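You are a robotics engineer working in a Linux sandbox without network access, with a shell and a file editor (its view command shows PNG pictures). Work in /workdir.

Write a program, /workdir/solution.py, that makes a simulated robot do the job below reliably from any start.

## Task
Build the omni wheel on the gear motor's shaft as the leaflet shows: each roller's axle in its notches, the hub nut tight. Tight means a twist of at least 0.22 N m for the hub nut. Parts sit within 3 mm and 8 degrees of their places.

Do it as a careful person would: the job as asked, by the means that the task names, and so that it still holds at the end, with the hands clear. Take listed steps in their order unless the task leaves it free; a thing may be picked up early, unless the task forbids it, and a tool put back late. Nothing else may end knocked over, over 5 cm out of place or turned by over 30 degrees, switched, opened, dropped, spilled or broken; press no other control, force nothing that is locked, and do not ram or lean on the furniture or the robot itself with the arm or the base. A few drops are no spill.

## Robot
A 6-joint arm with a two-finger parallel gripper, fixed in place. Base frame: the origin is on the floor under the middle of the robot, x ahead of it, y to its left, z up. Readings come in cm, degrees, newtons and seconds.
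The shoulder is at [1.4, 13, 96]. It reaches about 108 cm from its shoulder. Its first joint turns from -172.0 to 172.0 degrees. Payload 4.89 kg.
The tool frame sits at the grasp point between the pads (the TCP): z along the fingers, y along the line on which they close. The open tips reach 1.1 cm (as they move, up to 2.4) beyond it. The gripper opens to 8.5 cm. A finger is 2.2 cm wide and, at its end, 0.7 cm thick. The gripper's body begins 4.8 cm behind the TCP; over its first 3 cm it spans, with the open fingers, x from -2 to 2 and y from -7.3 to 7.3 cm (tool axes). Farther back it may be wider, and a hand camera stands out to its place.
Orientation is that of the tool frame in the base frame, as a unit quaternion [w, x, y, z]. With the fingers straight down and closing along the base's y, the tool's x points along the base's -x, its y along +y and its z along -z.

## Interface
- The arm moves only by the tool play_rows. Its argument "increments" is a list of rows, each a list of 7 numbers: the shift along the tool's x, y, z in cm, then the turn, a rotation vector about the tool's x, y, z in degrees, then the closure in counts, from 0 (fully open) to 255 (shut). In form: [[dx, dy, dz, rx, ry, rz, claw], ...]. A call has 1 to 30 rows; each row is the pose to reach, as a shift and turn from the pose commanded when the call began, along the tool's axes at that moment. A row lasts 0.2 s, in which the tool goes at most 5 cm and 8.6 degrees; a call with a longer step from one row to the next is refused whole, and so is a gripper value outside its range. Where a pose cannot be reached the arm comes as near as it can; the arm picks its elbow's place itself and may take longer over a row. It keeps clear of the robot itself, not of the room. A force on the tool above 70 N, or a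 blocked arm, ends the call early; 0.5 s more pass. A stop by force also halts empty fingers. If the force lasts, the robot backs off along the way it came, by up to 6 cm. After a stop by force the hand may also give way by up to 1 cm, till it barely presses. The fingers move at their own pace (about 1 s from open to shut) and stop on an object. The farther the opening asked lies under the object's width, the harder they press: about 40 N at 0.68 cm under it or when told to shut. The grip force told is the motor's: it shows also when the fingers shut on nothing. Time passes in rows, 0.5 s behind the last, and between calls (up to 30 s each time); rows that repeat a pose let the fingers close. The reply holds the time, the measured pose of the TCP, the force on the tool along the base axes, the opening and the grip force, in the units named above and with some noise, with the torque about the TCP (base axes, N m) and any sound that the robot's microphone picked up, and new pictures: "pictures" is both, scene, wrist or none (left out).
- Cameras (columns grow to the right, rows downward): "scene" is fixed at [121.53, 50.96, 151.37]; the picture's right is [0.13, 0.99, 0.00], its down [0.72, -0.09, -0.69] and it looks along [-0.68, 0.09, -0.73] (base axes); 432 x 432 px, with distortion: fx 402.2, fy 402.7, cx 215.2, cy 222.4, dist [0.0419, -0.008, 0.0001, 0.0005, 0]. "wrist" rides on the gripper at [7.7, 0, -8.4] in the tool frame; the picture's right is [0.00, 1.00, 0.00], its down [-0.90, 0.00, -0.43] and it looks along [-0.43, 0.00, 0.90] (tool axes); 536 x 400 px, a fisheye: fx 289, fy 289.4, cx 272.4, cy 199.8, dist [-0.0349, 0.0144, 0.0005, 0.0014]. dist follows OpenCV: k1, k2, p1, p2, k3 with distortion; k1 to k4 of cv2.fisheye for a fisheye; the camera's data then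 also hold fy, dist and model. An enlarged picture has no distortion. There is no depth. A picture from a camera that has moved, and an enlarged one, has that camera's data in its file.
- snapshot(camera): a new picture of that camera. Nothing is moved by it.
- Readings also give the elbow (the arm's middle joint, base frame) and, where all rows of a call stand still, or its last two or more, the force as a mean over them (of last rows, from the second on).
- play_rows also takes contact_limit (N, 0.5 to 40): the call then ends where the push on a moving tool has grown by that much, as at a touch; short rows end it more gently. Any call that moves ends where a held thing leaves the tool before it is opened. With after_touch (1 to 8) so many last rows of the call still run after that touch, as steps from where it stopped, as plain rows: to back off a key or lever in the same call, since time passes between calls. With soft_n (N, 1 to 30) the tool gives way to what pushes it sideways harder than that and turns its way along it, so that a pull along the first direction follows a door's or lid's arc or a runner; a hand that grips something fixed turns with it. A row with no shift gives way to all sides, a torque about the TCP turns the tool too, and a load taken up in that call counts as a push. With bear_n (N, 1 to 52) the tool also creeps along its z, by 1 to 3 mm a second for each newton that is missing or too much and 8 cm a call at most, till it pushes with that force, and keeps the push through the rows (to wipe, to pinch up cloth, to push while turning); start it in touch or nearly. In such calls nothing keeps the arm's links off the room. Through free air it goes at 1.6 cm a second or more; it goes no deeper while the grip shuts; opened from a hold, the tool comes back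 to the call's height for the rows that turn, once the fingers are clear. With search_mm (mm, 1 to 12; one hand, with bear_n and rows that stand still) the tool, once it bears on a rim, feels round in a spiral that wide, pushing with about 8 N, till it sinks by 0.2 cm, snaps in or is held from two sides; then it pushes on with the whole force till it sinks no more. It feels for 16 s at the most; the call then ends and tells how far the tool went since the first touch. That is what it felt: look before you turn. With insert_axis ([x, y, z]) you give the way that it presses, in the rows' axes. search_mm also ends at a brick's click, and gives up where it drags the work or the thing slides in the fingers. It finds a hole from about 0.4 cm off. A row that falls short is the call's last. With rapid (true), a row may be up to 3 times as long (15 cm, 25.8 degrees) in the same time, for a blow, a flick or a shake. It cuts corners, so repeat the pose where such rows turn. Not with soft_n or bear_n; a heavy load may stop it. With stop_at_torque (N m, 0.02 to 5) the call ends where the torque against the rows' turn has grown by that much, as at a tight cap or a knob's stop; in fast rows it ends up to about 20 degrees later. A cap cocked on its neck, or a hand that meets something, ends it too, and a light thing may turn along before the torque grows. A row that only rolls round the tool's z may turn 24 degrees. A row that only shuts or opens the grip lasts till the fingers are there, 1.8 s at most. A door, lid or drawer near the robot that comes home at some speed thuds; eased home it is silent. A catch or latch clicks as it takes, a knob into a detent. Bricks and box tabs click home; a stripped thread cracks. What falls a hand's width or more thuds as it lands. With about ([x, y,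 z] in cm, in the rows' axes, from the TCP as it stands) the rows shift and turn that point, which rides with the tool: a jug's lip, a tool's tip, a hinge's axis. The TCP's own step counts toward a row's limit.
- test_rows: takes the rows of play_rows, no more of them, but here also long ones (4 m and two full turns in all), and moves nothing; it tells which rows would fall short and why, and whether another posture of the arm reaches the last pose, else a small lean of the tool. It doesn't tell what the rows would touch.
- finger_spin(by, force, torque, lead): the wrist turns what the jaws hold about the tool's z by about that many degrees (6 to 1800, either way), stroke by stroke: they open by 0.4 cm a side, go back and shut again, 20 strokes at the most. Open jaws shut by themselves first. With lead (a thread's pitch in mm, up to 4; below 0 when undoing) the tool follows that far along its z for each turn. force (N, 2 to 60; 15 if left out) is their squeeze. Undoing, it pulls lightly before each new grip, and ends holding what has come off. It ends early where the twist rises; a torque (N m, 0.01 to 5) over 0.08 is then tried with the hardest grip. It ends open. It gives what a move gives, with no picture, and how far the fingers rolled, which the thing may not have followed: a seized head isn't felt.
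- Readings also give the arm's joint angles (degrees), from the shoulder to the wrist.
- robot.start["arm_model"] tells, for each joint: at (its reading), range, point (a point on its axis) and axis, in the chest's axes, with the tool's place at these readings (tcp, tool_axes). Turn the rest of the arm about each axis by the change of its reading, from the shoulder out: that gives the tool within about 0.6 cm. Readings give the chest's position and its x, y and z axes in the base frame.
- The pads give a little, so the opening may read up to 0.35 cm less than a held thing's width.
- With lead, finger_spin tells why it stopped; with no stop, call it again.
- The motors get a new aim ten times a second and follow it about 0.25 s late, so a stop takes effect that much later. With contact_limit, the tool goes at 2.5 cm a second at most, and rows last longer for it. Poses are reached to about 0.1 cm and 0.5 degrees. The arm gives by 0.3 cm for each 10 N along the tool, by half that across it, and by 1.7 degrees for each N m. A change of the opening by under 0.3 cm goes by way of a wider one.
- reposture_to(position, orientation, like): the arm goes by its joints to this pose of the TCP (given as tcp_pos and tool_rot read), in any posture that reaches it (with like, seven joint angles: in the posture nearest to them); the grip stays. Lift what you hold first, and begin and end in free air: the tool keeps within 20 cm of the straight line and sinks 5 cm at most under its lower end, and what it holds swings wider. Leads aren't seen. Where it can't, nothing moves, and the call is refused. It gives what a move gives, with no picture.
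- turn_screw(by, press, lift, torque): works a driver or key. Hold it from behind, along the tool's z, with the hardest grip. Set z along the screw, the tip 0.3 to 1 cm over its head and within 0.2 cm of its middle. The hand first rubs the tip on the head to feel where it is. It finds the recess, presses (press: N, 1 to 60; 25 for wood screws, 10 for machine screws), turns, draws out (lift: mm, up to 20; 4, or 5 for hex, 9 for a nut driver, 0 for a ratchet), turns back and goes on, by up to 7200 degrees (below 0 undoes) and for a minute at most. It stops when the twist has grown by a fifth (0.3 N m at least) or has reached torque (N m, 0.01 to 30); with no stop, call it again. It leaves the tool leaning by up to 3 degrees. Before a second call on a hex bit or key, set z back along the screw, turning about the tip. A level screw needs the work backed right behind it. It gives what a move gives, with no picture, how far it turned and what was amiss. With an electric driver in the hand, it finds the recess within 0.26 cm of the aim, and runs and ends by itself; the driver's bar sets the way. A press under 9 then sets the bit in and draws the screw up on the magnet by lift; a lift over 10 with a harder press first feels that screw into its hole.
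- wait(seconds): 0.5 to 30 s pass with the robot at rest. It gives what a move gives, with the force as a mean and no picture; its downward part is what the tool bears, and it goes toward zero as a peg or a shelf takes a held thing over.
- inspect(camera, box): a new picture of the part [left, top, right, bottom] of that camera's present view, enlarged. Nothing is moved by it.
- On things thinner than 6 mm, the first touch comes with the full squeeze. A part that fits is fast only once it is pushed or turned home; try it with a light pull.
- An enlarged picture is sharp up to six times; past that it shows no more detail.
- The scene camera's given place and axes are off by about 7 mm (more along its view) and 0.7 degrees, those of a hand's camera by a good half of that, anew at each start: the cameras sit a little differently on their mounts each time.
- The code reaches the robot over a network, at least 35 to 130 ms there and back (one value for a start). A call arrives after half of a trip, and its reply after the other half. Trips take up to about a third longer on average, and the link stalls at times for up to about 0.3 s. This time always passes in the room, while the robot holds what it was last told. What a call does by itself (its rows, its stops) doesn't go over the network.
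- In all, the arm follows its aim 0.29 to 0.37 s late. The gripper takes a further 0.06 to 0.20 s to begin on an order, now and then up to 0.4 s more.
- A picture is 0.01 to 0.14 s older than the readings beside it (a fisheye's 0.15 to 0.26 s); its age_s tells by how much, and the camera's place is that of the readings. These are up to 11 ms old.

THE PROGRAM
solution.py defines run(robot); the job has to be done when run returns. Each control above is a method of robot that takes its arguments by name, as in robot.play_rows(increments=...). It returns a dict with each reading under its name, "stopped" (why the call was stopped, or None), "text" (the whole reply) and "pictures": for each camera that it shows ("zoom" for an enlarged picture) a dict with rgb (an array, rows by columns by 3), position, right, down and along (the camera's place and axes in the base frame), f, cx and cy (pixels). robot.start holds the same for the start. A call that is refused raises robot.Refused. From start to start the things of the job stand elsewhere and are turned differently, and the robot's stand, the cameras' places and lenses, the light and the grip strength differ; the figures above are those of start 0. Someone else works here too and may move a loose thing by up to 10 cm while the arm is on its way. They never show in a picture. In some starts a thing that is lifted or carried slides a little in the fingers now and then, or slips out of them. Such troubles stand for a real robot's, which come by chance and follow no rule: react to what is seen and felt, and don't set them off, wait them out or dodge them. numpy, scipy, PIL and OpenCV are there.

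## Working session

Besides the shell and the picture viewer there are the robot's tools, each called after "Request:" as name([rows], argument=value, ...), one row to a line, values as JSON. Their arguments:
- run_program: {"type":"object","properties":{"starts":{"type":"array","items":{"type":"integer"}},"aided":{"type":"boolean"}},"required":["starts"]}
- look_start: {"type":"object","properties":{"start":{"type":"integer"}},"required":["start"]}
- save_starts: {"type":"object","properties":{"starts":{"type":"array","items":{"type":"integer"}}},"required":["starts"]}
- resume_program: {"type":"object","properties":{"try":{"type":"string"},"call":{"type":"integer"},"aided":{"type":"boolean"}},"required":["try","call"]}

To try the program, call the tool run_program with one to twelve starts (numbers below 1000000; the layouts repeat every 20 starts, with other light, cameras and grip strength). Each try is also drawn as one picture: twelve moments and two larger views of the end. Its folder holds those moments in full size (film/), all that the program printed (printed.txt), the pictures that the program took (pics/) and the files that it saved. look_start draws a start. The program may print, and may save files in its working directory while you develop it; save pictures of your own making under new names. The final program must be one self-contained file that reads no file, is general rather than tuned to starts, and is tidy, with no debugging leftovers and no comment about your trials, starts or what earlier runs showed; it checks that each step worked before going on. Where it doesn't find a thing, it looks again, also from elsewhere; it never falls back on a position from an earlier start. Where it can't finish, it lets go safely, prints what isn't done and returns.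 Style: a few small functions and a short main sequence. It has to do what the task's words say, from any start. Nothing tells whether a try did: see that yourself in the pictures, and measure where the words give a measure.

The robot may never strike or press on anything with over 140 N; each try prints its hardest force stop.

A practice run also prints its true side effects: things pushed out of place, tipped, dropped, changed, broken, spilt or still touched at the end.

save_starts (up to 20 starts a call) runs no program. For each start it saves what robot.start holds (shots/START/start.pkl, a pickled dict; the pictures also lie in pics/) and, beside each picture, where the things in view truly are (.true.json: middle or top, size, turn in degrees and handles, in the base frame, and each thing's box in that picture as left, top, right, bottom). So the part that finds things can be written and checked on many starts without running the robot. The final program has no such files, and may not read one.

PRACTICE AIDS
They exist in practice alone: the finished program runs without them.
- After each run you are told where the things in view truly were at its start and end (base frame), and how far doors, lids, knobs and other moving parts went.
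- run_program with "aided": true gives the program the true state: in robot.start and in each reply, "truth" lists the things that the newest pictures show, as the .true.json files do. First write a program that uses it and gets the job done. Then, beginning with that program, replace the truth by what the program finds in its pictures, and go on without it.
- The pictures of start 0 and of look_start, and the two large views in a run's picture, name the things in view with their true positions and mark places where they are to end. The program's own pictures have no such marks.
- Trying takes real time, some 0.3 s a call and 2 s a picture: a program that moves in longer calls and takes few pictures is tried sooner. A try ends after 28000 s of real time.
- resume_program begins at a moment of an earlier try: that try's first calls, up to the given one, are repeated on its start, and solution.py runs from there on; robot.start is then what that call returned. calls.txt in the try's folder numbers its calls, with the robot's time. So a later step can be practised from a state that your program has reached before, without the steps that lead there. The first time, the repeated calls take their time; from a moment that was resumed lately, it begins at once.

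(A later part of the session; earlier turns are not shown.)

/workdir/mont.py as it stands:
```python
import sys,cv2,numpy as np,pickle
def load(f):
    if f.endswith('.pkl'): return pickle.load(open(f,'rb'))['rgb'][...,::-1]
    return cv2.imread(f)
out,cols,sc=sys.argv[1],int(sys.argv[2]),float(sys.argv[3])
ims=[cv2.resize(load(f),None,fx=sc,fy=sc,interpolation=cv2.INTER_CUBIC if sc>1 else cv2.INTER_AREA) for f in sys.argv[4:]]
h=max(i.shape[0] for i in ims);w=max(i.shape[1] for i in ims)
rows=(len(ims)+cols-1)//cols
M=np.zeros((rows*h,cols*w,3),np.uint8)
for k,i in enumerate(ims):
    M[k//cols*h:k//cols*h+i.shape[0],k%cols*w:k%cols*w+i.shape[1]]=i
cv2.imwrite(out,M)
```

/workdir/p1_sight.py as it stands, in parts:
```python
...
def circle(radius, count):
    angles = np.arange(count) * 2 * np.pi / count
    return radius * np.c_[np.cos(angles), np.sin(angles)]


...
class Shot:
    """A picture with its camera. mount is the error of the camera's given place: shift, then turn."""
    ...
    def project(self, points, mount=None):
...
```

Request:
run_program(starts=[0,6], aided=true)

```text
start 0: the program crashed; ended at 85 s after 49 calls; force stops 1, the hardest at 85 N; side effects: ow lower is still touched; picture: runs/008_start0/film.png
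truly, at the start (base frame, cm): notched hub middle [37.0, 71.1, 75.5], turned -128.0 degrees; hub cover middle [72.7, 74.7, 74.9], turned -103.0 degrees; roller middle [52.5, 59.0, 75.3], turned -148.0 degrees; roller middle [43.8, 48.7, 76.1], turned -30.0 degrees; roller middle [27.2, 52.4, 75.3], turned -21.0 degrees; roller middle [75.6, 62.0, 75.3], turned -54.0 degrees; roller middle [56.6, 74.0, 75.3], turned -42.0 degrees; roller middle [85.2, 51.3, 75.3], turned 52.0 degrees; hub nut middle [72.1, 47.1, 74.8], turned -109.0 degrees
truly, at the end (base frame, cm): notched hub middle [46.7, 68.6, 89.8], turned -164.0 degrees; hub cover middle [72.7, 74.7, 74.9], turned -103.0 degrees; roller middle [52.5, 59.0, 75.3], turned -148.0 degrees; roller middle [43.8, 48.7, 76.1], turned -30.0 degrees; roller middle [27.2, 52.4, 75.3], turned -21.0 degrees; roller middle [75.6, 62.0, 75.3], turned -54.0 degrees; roller middle [56.6, 74.0, 75.3], turned -42.0 degrees; roller middle [85.2, 51.3, 75.3], turned 52.0 degrees; hub nut middle [72.1, 47.1, 74.8], turned -109.0 degrees; roller board middle [49.6, 52.2, 74.5], turned 4.0 degrees; leaflet middle [54.5, 98.1, 87.3], turned 10.0 degrees; laser scanner middle [19.5, 72.8, 75.9], turned 0.0 degrees; thumb nut middle [18.5, 63.8, 74.8], turned -90.0 degrees; thumb nut middle [18.5, 57.8, 74.8], turned -90.0 degrees; thumb nut middle [18.5, 51.8, 74.8], turned -90.0 degrees; stop cap middle [9.5, 57.8, 75.2], turned 0.0 degrees
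cal [36.45 71.14 74.00 | 22.4 0.0 0.0] 0.97 [-0.02 -0.02 -0.   -0.22  0.19  0.09]
cal [36.95 71.13 74.03 | 22.3 0.0 0.0] 0.96 [-0.5   0.13  0.07 -0.25  0.21  0.16]
cal [36.95 71.12 73.83 | 22.3 0.0 0.0] 0.96 [-0.53  0.09  0.25 -0.17  0.25  0.14]
cal [36.95 71.12 73.85 | 22.6 0.0 0.0] 0.86 [-0.57  0.09  0.23 -0.19  0.39 -0.13]
cal [36.95 71.12 73.91 | 22.4 0.0 0.0] 0.88 [-0.55  0.15  0.18 -0.12  0.33  0.06]
      truth err [-0.05  0.02 -0.09] yaw 0.4 tilt 0
survey {'motor': 1, 'hub': 1, 'cover': 1, 'roller': 7, 'nut': 1}
plate [52.97 66.83 73.91 | 0.1 0.0 0.0] 0.72
hex 29.83
locate hub [36.94 71.10 73.93 | 22.4 0.1 -0.0] 0.97
      truth err [-0.06  0.   -0.07] yaw 0.4 tilt 0
grasp 2.27 [-0.40 -0.69 4.08 | 60.0 -30.0 0.0] 4.0 0.42
close [36.94 71.09 73.95 | 22.4 0.2 -0.1] 0.58
      truth err [-0.06 -0.   -0.05] yaw 0.4 tilt 0
   t=76 ['contact_limit'] stopped: None F [0.1, -0.2, 1.0] miss [-0.00 -0.09 -0.02 | -0.1 -0.1 -0.1]
gripped 2.6 [-0.01 -0.09 -0.03 | -0.1 -0.1 -0.1]
   t=85 [] stopped: stopped in row 10: the force on the tool passed its limit at 85 N (the readings are from after the stop); the commanded pose is now the measured one F [-4.3, 3.2, -0.3] miss [2.43 4.47 -3.08 | -7.7 1.8 -10.9]
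Traceback (most recent call last):
  File "solution.py", line 869, in run
    _run(DbgRobot(robot))
    ~~~~^^^^^^^^^^^^^^^^^
  File "solution.py", line 801, in run
    arm.go(raised(target @ inv(hold), 6))
    ~~~~~~^^^^^^^^^^^^^^^^^^^^^^^^^^^^^^^
  File "solution.py", line 452, in go
    raise Setback(f"the arm was stopped: {self.reading['stopped']}")
<run_path>.Setback: the arm was stopped: stopped in row 10: the force on the tool passed its limit at 85 N (the readings are from after the stop); the commanded pose is now the measured one

start 6: the program ran to its end; ended at 112 s after 61 calls; force stops 0; side effects: none; picture: runs/008_start6/film.png
truly, at the start (base frame, cm): notched hub middle [69.1, 28.5, 75.5], turned 86.0 degrees; hub cover middle [97.2, 0.6, 74.9], turned -177.0 degrees; roller middle [52.0, 23.9, 75.3], turned -49.0 degrees; roller middle [76.6, 10.3, 75.9], turned -60.0 degrees; roller middle [52.1, 19.9, 75.3], turned -29.0 degrees; roller middle [61.1, 9.7, 76.2], turned -81.0 degrees; roller middle [79.4, 2.8, 75.5], turned 134.0 degrees; roller middle [88.9, -13.2, 75.3], turned -57.0 degrees; hub nut middle [91.5, 15.5, 74.8], turned 102.0 degrees
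truly, at the end (base frame, cm): notched hub middle [81.2, 13.3, 83.1], turned 135.0 degrees; hub cover middle [97.2, 0.6, 74.9], turned -177.0 degrees; roller middle [52.0, 23.9, 75.3], turned -49.0 degrees; roller middle [76.6, 10.3, 75.9], turned -60.0 degrees; roller middle [52.1, 19.9, 75.3], turned -29.0 degrees; roller middle [61.1, 9.7, 76.2], turned -81.0 degrees; roller middle [79.4, 2.8, 75.5], turned 134.0 degrees; roller middle [88.9, -13.2, 75.3], turned -57.0 degrees; hub nut middle [91.5, 15.5, 74.8], turned 102.0 degrees; roller board middle [69.5, 5.1, 74.5], turned -45.0 degrees; leaflet middle [100.9, 37.2, 87.3], turned -43.0 degrees; laser scanner middle [61.7, 41.2, 75.9], turned -45.0 degrees; thumb nut middle [54.7, 35.6, 74.8], turned -135.0 degrees; thumb nut middle [50.4, 31.3, 74.8], turned -135.0 degrees; thumb nut middle [46.2, 27.1, 74.8], turned -135.0 degrees
'cover': 1, 'roller': 7, 'nut': 1}
plate [81.17 13.30 73.97 | 44.8 0.0 0.0] 0.53
hex -0.47
locate hub [69.12 28.50 73.96 | 56.1 -0.0 -0.2] 0.97
      truth err [ 0.01 -0.   -0.04] yaw 0.1 tilt 0
grasp 1.58 [0.27 0.47 4.08 | -120.0 -20.0 0.0] 4.0 0.53
close [69.12 28.49 73.98 | 56.1 0.0 -0.0] 0.79
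      truth err [ 0.02 -0.01 -0.02] yaw 0.1 tilt 0
   t=78 ['contact_limit'] stopped: None F [0.1, -0.2, 0.7] miss [0.00 -0.11 0.08 | 0.1 -0.1 -0.1]
gripped 2.6 [-0.00 -0.11 0.07 | 0.1 -0.1 -0.1]
hold [0.89 0.05 4.00 | 61.6 9.8 -162.3] was [0.89 0.10 3.96 | 61.5 9.8 -162.3] 0.6
      truth err [ 0.05 -0.02 -0.06] yaw -0.4 tilt 0
   t=93 ['contact_limit'] stopped: stopped in row 13: the force on the tool changed by as much as was asked; the commanded pose now lies on the row's line, as far along as the tool got F [0.0, -0.5, 0.0] miss [-0.27 -0.00 -0.74 | 0.2 -0.1 0.1]
down [-0.01 0.00 0.59 | -0.3 0.0 -0.1] time_s: 92.9
tcp_pos: [80.66, 13.41, 85.61]
tool_rot: [0.174, 0.131, 0.976, -0.022]
ft_force: [0.0, -0.5, 0.0]
wrist_torque: [-0.02, -0.05, -0.04]
width: 2.6
grip_force: 28.6
joint angles: [1.9, 38.9, 0.0, 89.0, 147.3, 95.8, 16.2]
elbow: [32.62, 1.59, 129.02]
joints allow a turn about the tool's z of: [160.0, -190.0]
chest position: [-0.01, 0.0, 95.99]
chest axes: [[1.0, 0.0, 0.0], [0.0, 1.0, 0.0], [0.0, 0.0, 1.0]]
stopped in row 13: the force on the tool changed by as much as was asked; the commanded pose now lies on the row's line, as far along as the tool got
   t=98 ['bear_n', 'search_mm', 'insert_axis'] stopped: stopped in row 5: it sank and bears again, or is held from two sides; the commanded pose is now the measured one F [-0.8, -1.7, 0.5] miss [-0.01 0.04 0.00 | -0.3 -0.0 0.2]
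pressed [0.01 -0.02 0.59 | -0.1 0.3 0.0] time_s: 98.5
tcp_pos: [80.68, 13.45, 85.61]
tool_rot: [0.174, 0.129, 0.976, -0.024]
ft_force: [-0.8, -1.7, 0.5]
mean force: [-0.73, 1.13, 6.88]
wrist_torque: [0.0, -0.02, 0.02]
width: 2.6
grip_force: 28.9
joint angles: [1.9, 39.0, 0.0, 88.9, 147.1, 95.8, 15.9]
elbow: [32.62, 1.59, 129.02]
joints allow a turn about the tool's z of: [160.0, -190.0]
the tool went since the first touch: [0.02, 0.04, 0.0]
chest position: [-0.01, 0.0, 95.99]
chest axes: [[1.0, 0.0, 0.0], [0.0, 1.0, 0.0], [0.0, 0.0, 1.0]]
stopped in row 5: it sank and bears again, or is held from two sides; the commanded pose is now the measured one
wheel [81.17 13.33 81.57 | 104.9 0.1 -0.1] [0.03 -0.00 0.60 | 0.0 0.1 -0.1] 0.96
      truth err [-0.03  0.03 -0.03] yaw -0.1 tilt 0
```

View /workdir/runs/008_start6/film.png

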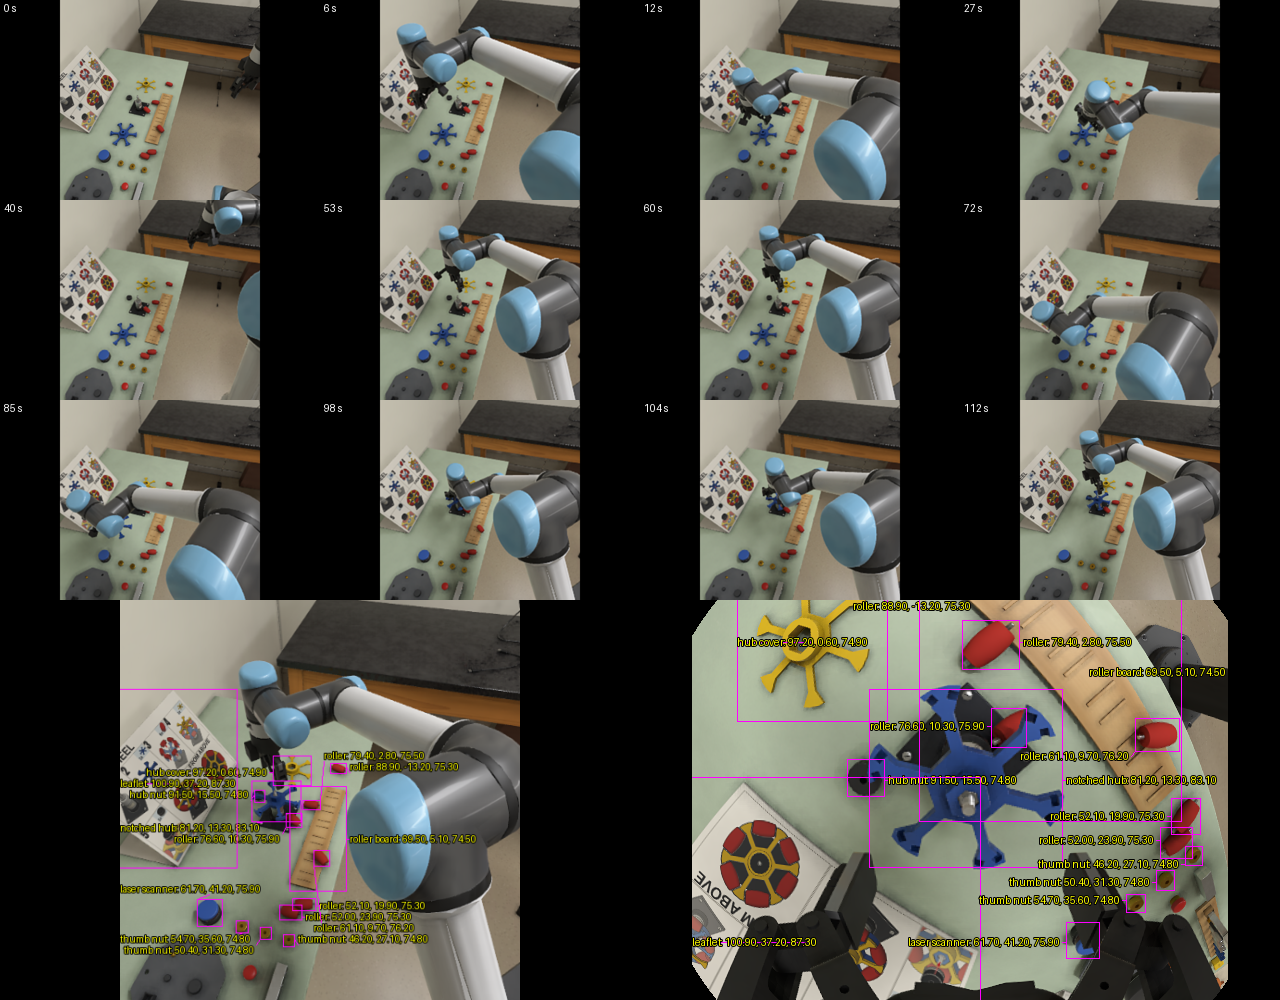

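```bash
cd /workdir && ls runs/008_start6/dbg runs/008_start6/film; cat runs/008_start6/calls.txt | tail -22; D=runs/008_start6/dbg; python3 mont.py v/a.png 3 1 $D/*chart.jpg $D/*locate.jpg $D/*hold.jpg;  python3 mont.py v/b.png 1 1 $D/*plate.jpg $D/*close.jpg $D/*wheel.jpg
```

```text
runs/008_start6/dbg:
001_cal.jpg
002_chart.jpg
003_plate.jpg
004_locate.jpg
005_close.jpg
006_hold.jpg
007_wheel.jpg

runs/008_start6/film:
00_0s.png
01_6s.png
02_12s.png
03_27s.png
04_40s.png
05_53s.png
06_60s.png
07_72s.png
08_85s.png
09_98s.png
10_104s.png
11_112s.png
40 73.8 s play_rows
41 74.9 s play_rows
42 76.1 s play_rows
43 78.5 s play_rows
44 79.8 s play_rows
45 81.0 s play_rows
46 83.0 s play_rows
47 84.5 s play_rows
48 87.7 s play_rows
49 87.8 s inspect
50 89.6 s play_rows
51 92.9 s play_rows
52 98.5 s play_rows
53 99.9 s play_rows
54 101.1 s play_rows
55 102.5 s play_rows
56 104.2 s play_rows
57 105.4 s play_rows
58 108.0 s play_rows
59 108.1 s inspect
60 111.5 s play_rows
61 111.6 s inspect
```

View /workdir/v/a.png

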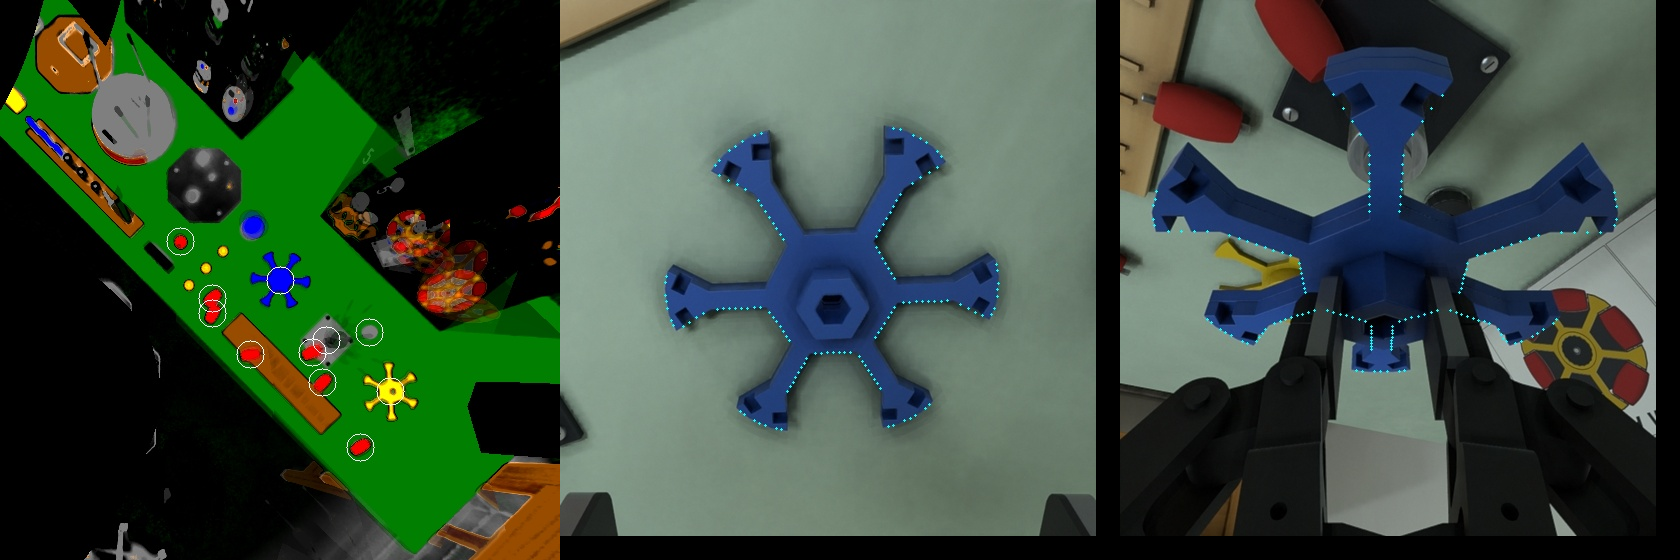

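View /workdir/v/b.png

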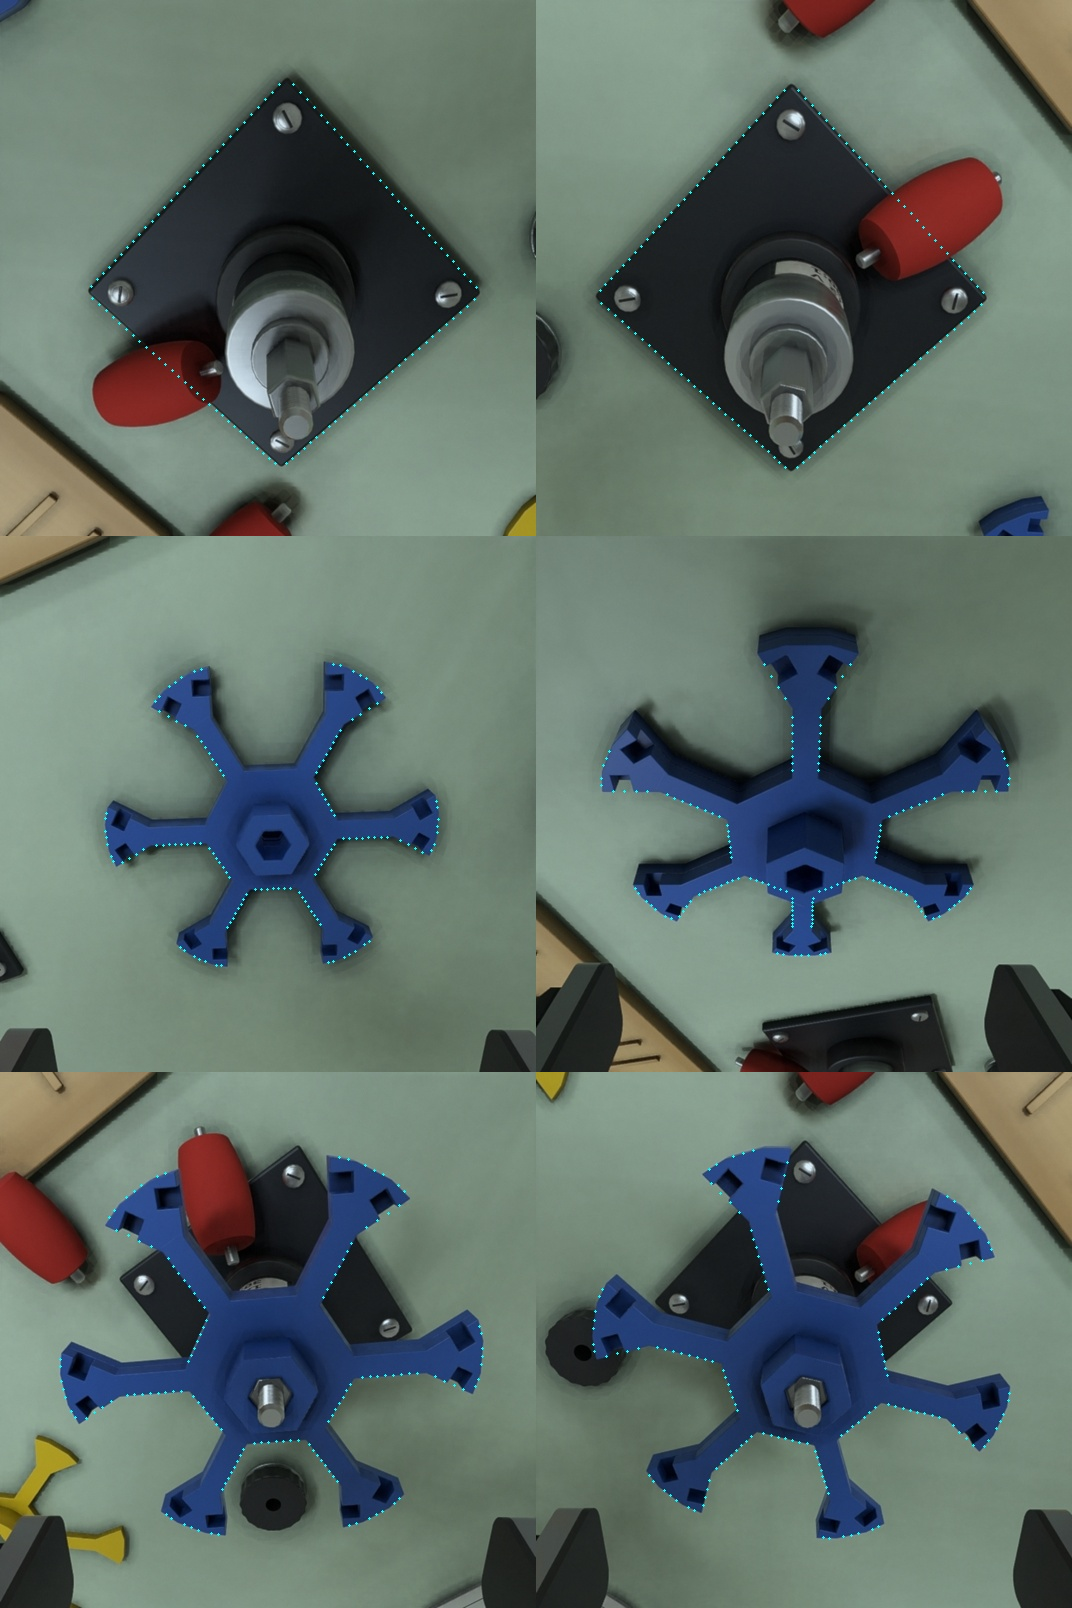

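```bash
cd /workdir && python3 mont.py v/c.png 2 1 runs/004_start0/motor0.pkl runs/004_start0/motor1.pkl runs/004_start0/shaft0.pkl runs/004_start0/shaft1.pkl; ls runs/003_start0/
```

```text
c1.pkl
c1c.pkl
c2.pkl
calls.txt
film
film.png
h1.pkl
h1a.pkl
h1c.pkl
h2.pkl
h2a.pkl
h2c.pkl
leaf.pkl
m1.pkl
m1w.pkl
m2.pkl
m3.pkl
m4.pkl
n1.pkl
n2.pkl
pics
printed.txt
r1.pkl
solution.py
```

View /workdir/v/c.png

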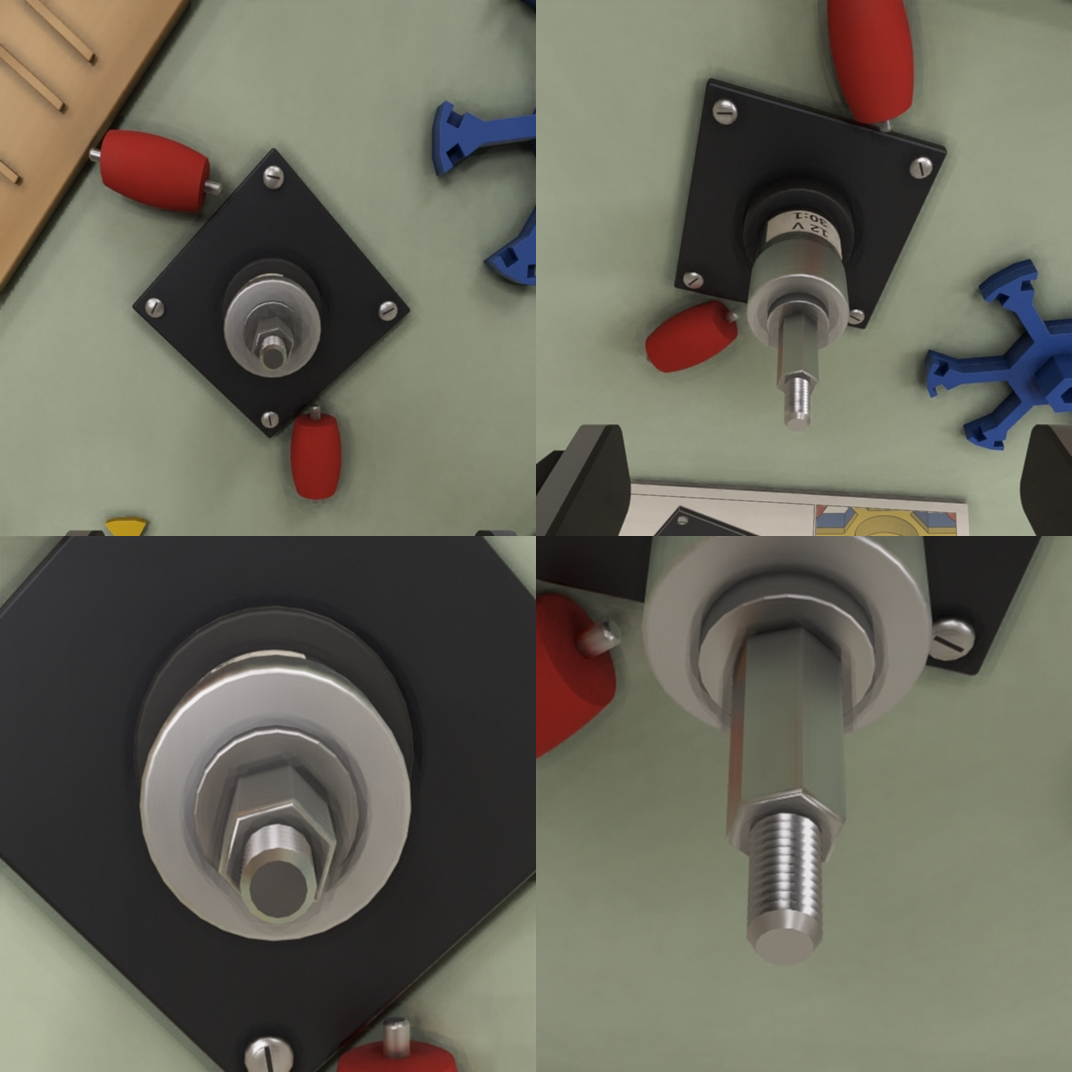

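```bash
cd /workdir && export OMP_NUM_THREADS=1 && cat > t3.py <<'E'
exec(open('p1_sight.py').read())
import pickle
D='runs/004_start0/'; L=lambda n:pickle.load(open(D+n+'.pkl','rb')); c6=pickle.load(open(D+'cal6.pk','rb')); m=np.r_[c6[3:],-np.degrees(c6[:3])]
s=Shot(L('shaft1'),(1,1,1),m); im=cv2.resize(s.picture['rgb'][...,::-1],None,fx=2,fy=2)
P=np.array([52.973,66.822,74.0])
for r,z,c in ((1.1,7.0,(0,0,255)),(1.1,7.6,(0,255,0)),(.69,9.9,(0,0,255)),(.69,10.5,(0,255,0)),(.3,12.05,(0,0,255)),(.3,12.6,(0,255,0)),(1.85,6.5,(255,0,0)),(1.85,7.1,(255,255,0))):
    for u in s.project(P+np.c_[circle(r,40),np.full(40,z)]): cv2.circle(im,tuple(int(v) for v in 2*u+.5),2,c,-1)
cv2.imwrite('v/a.png',im)
E
python3 t3.py
```

```text
(no output)
```

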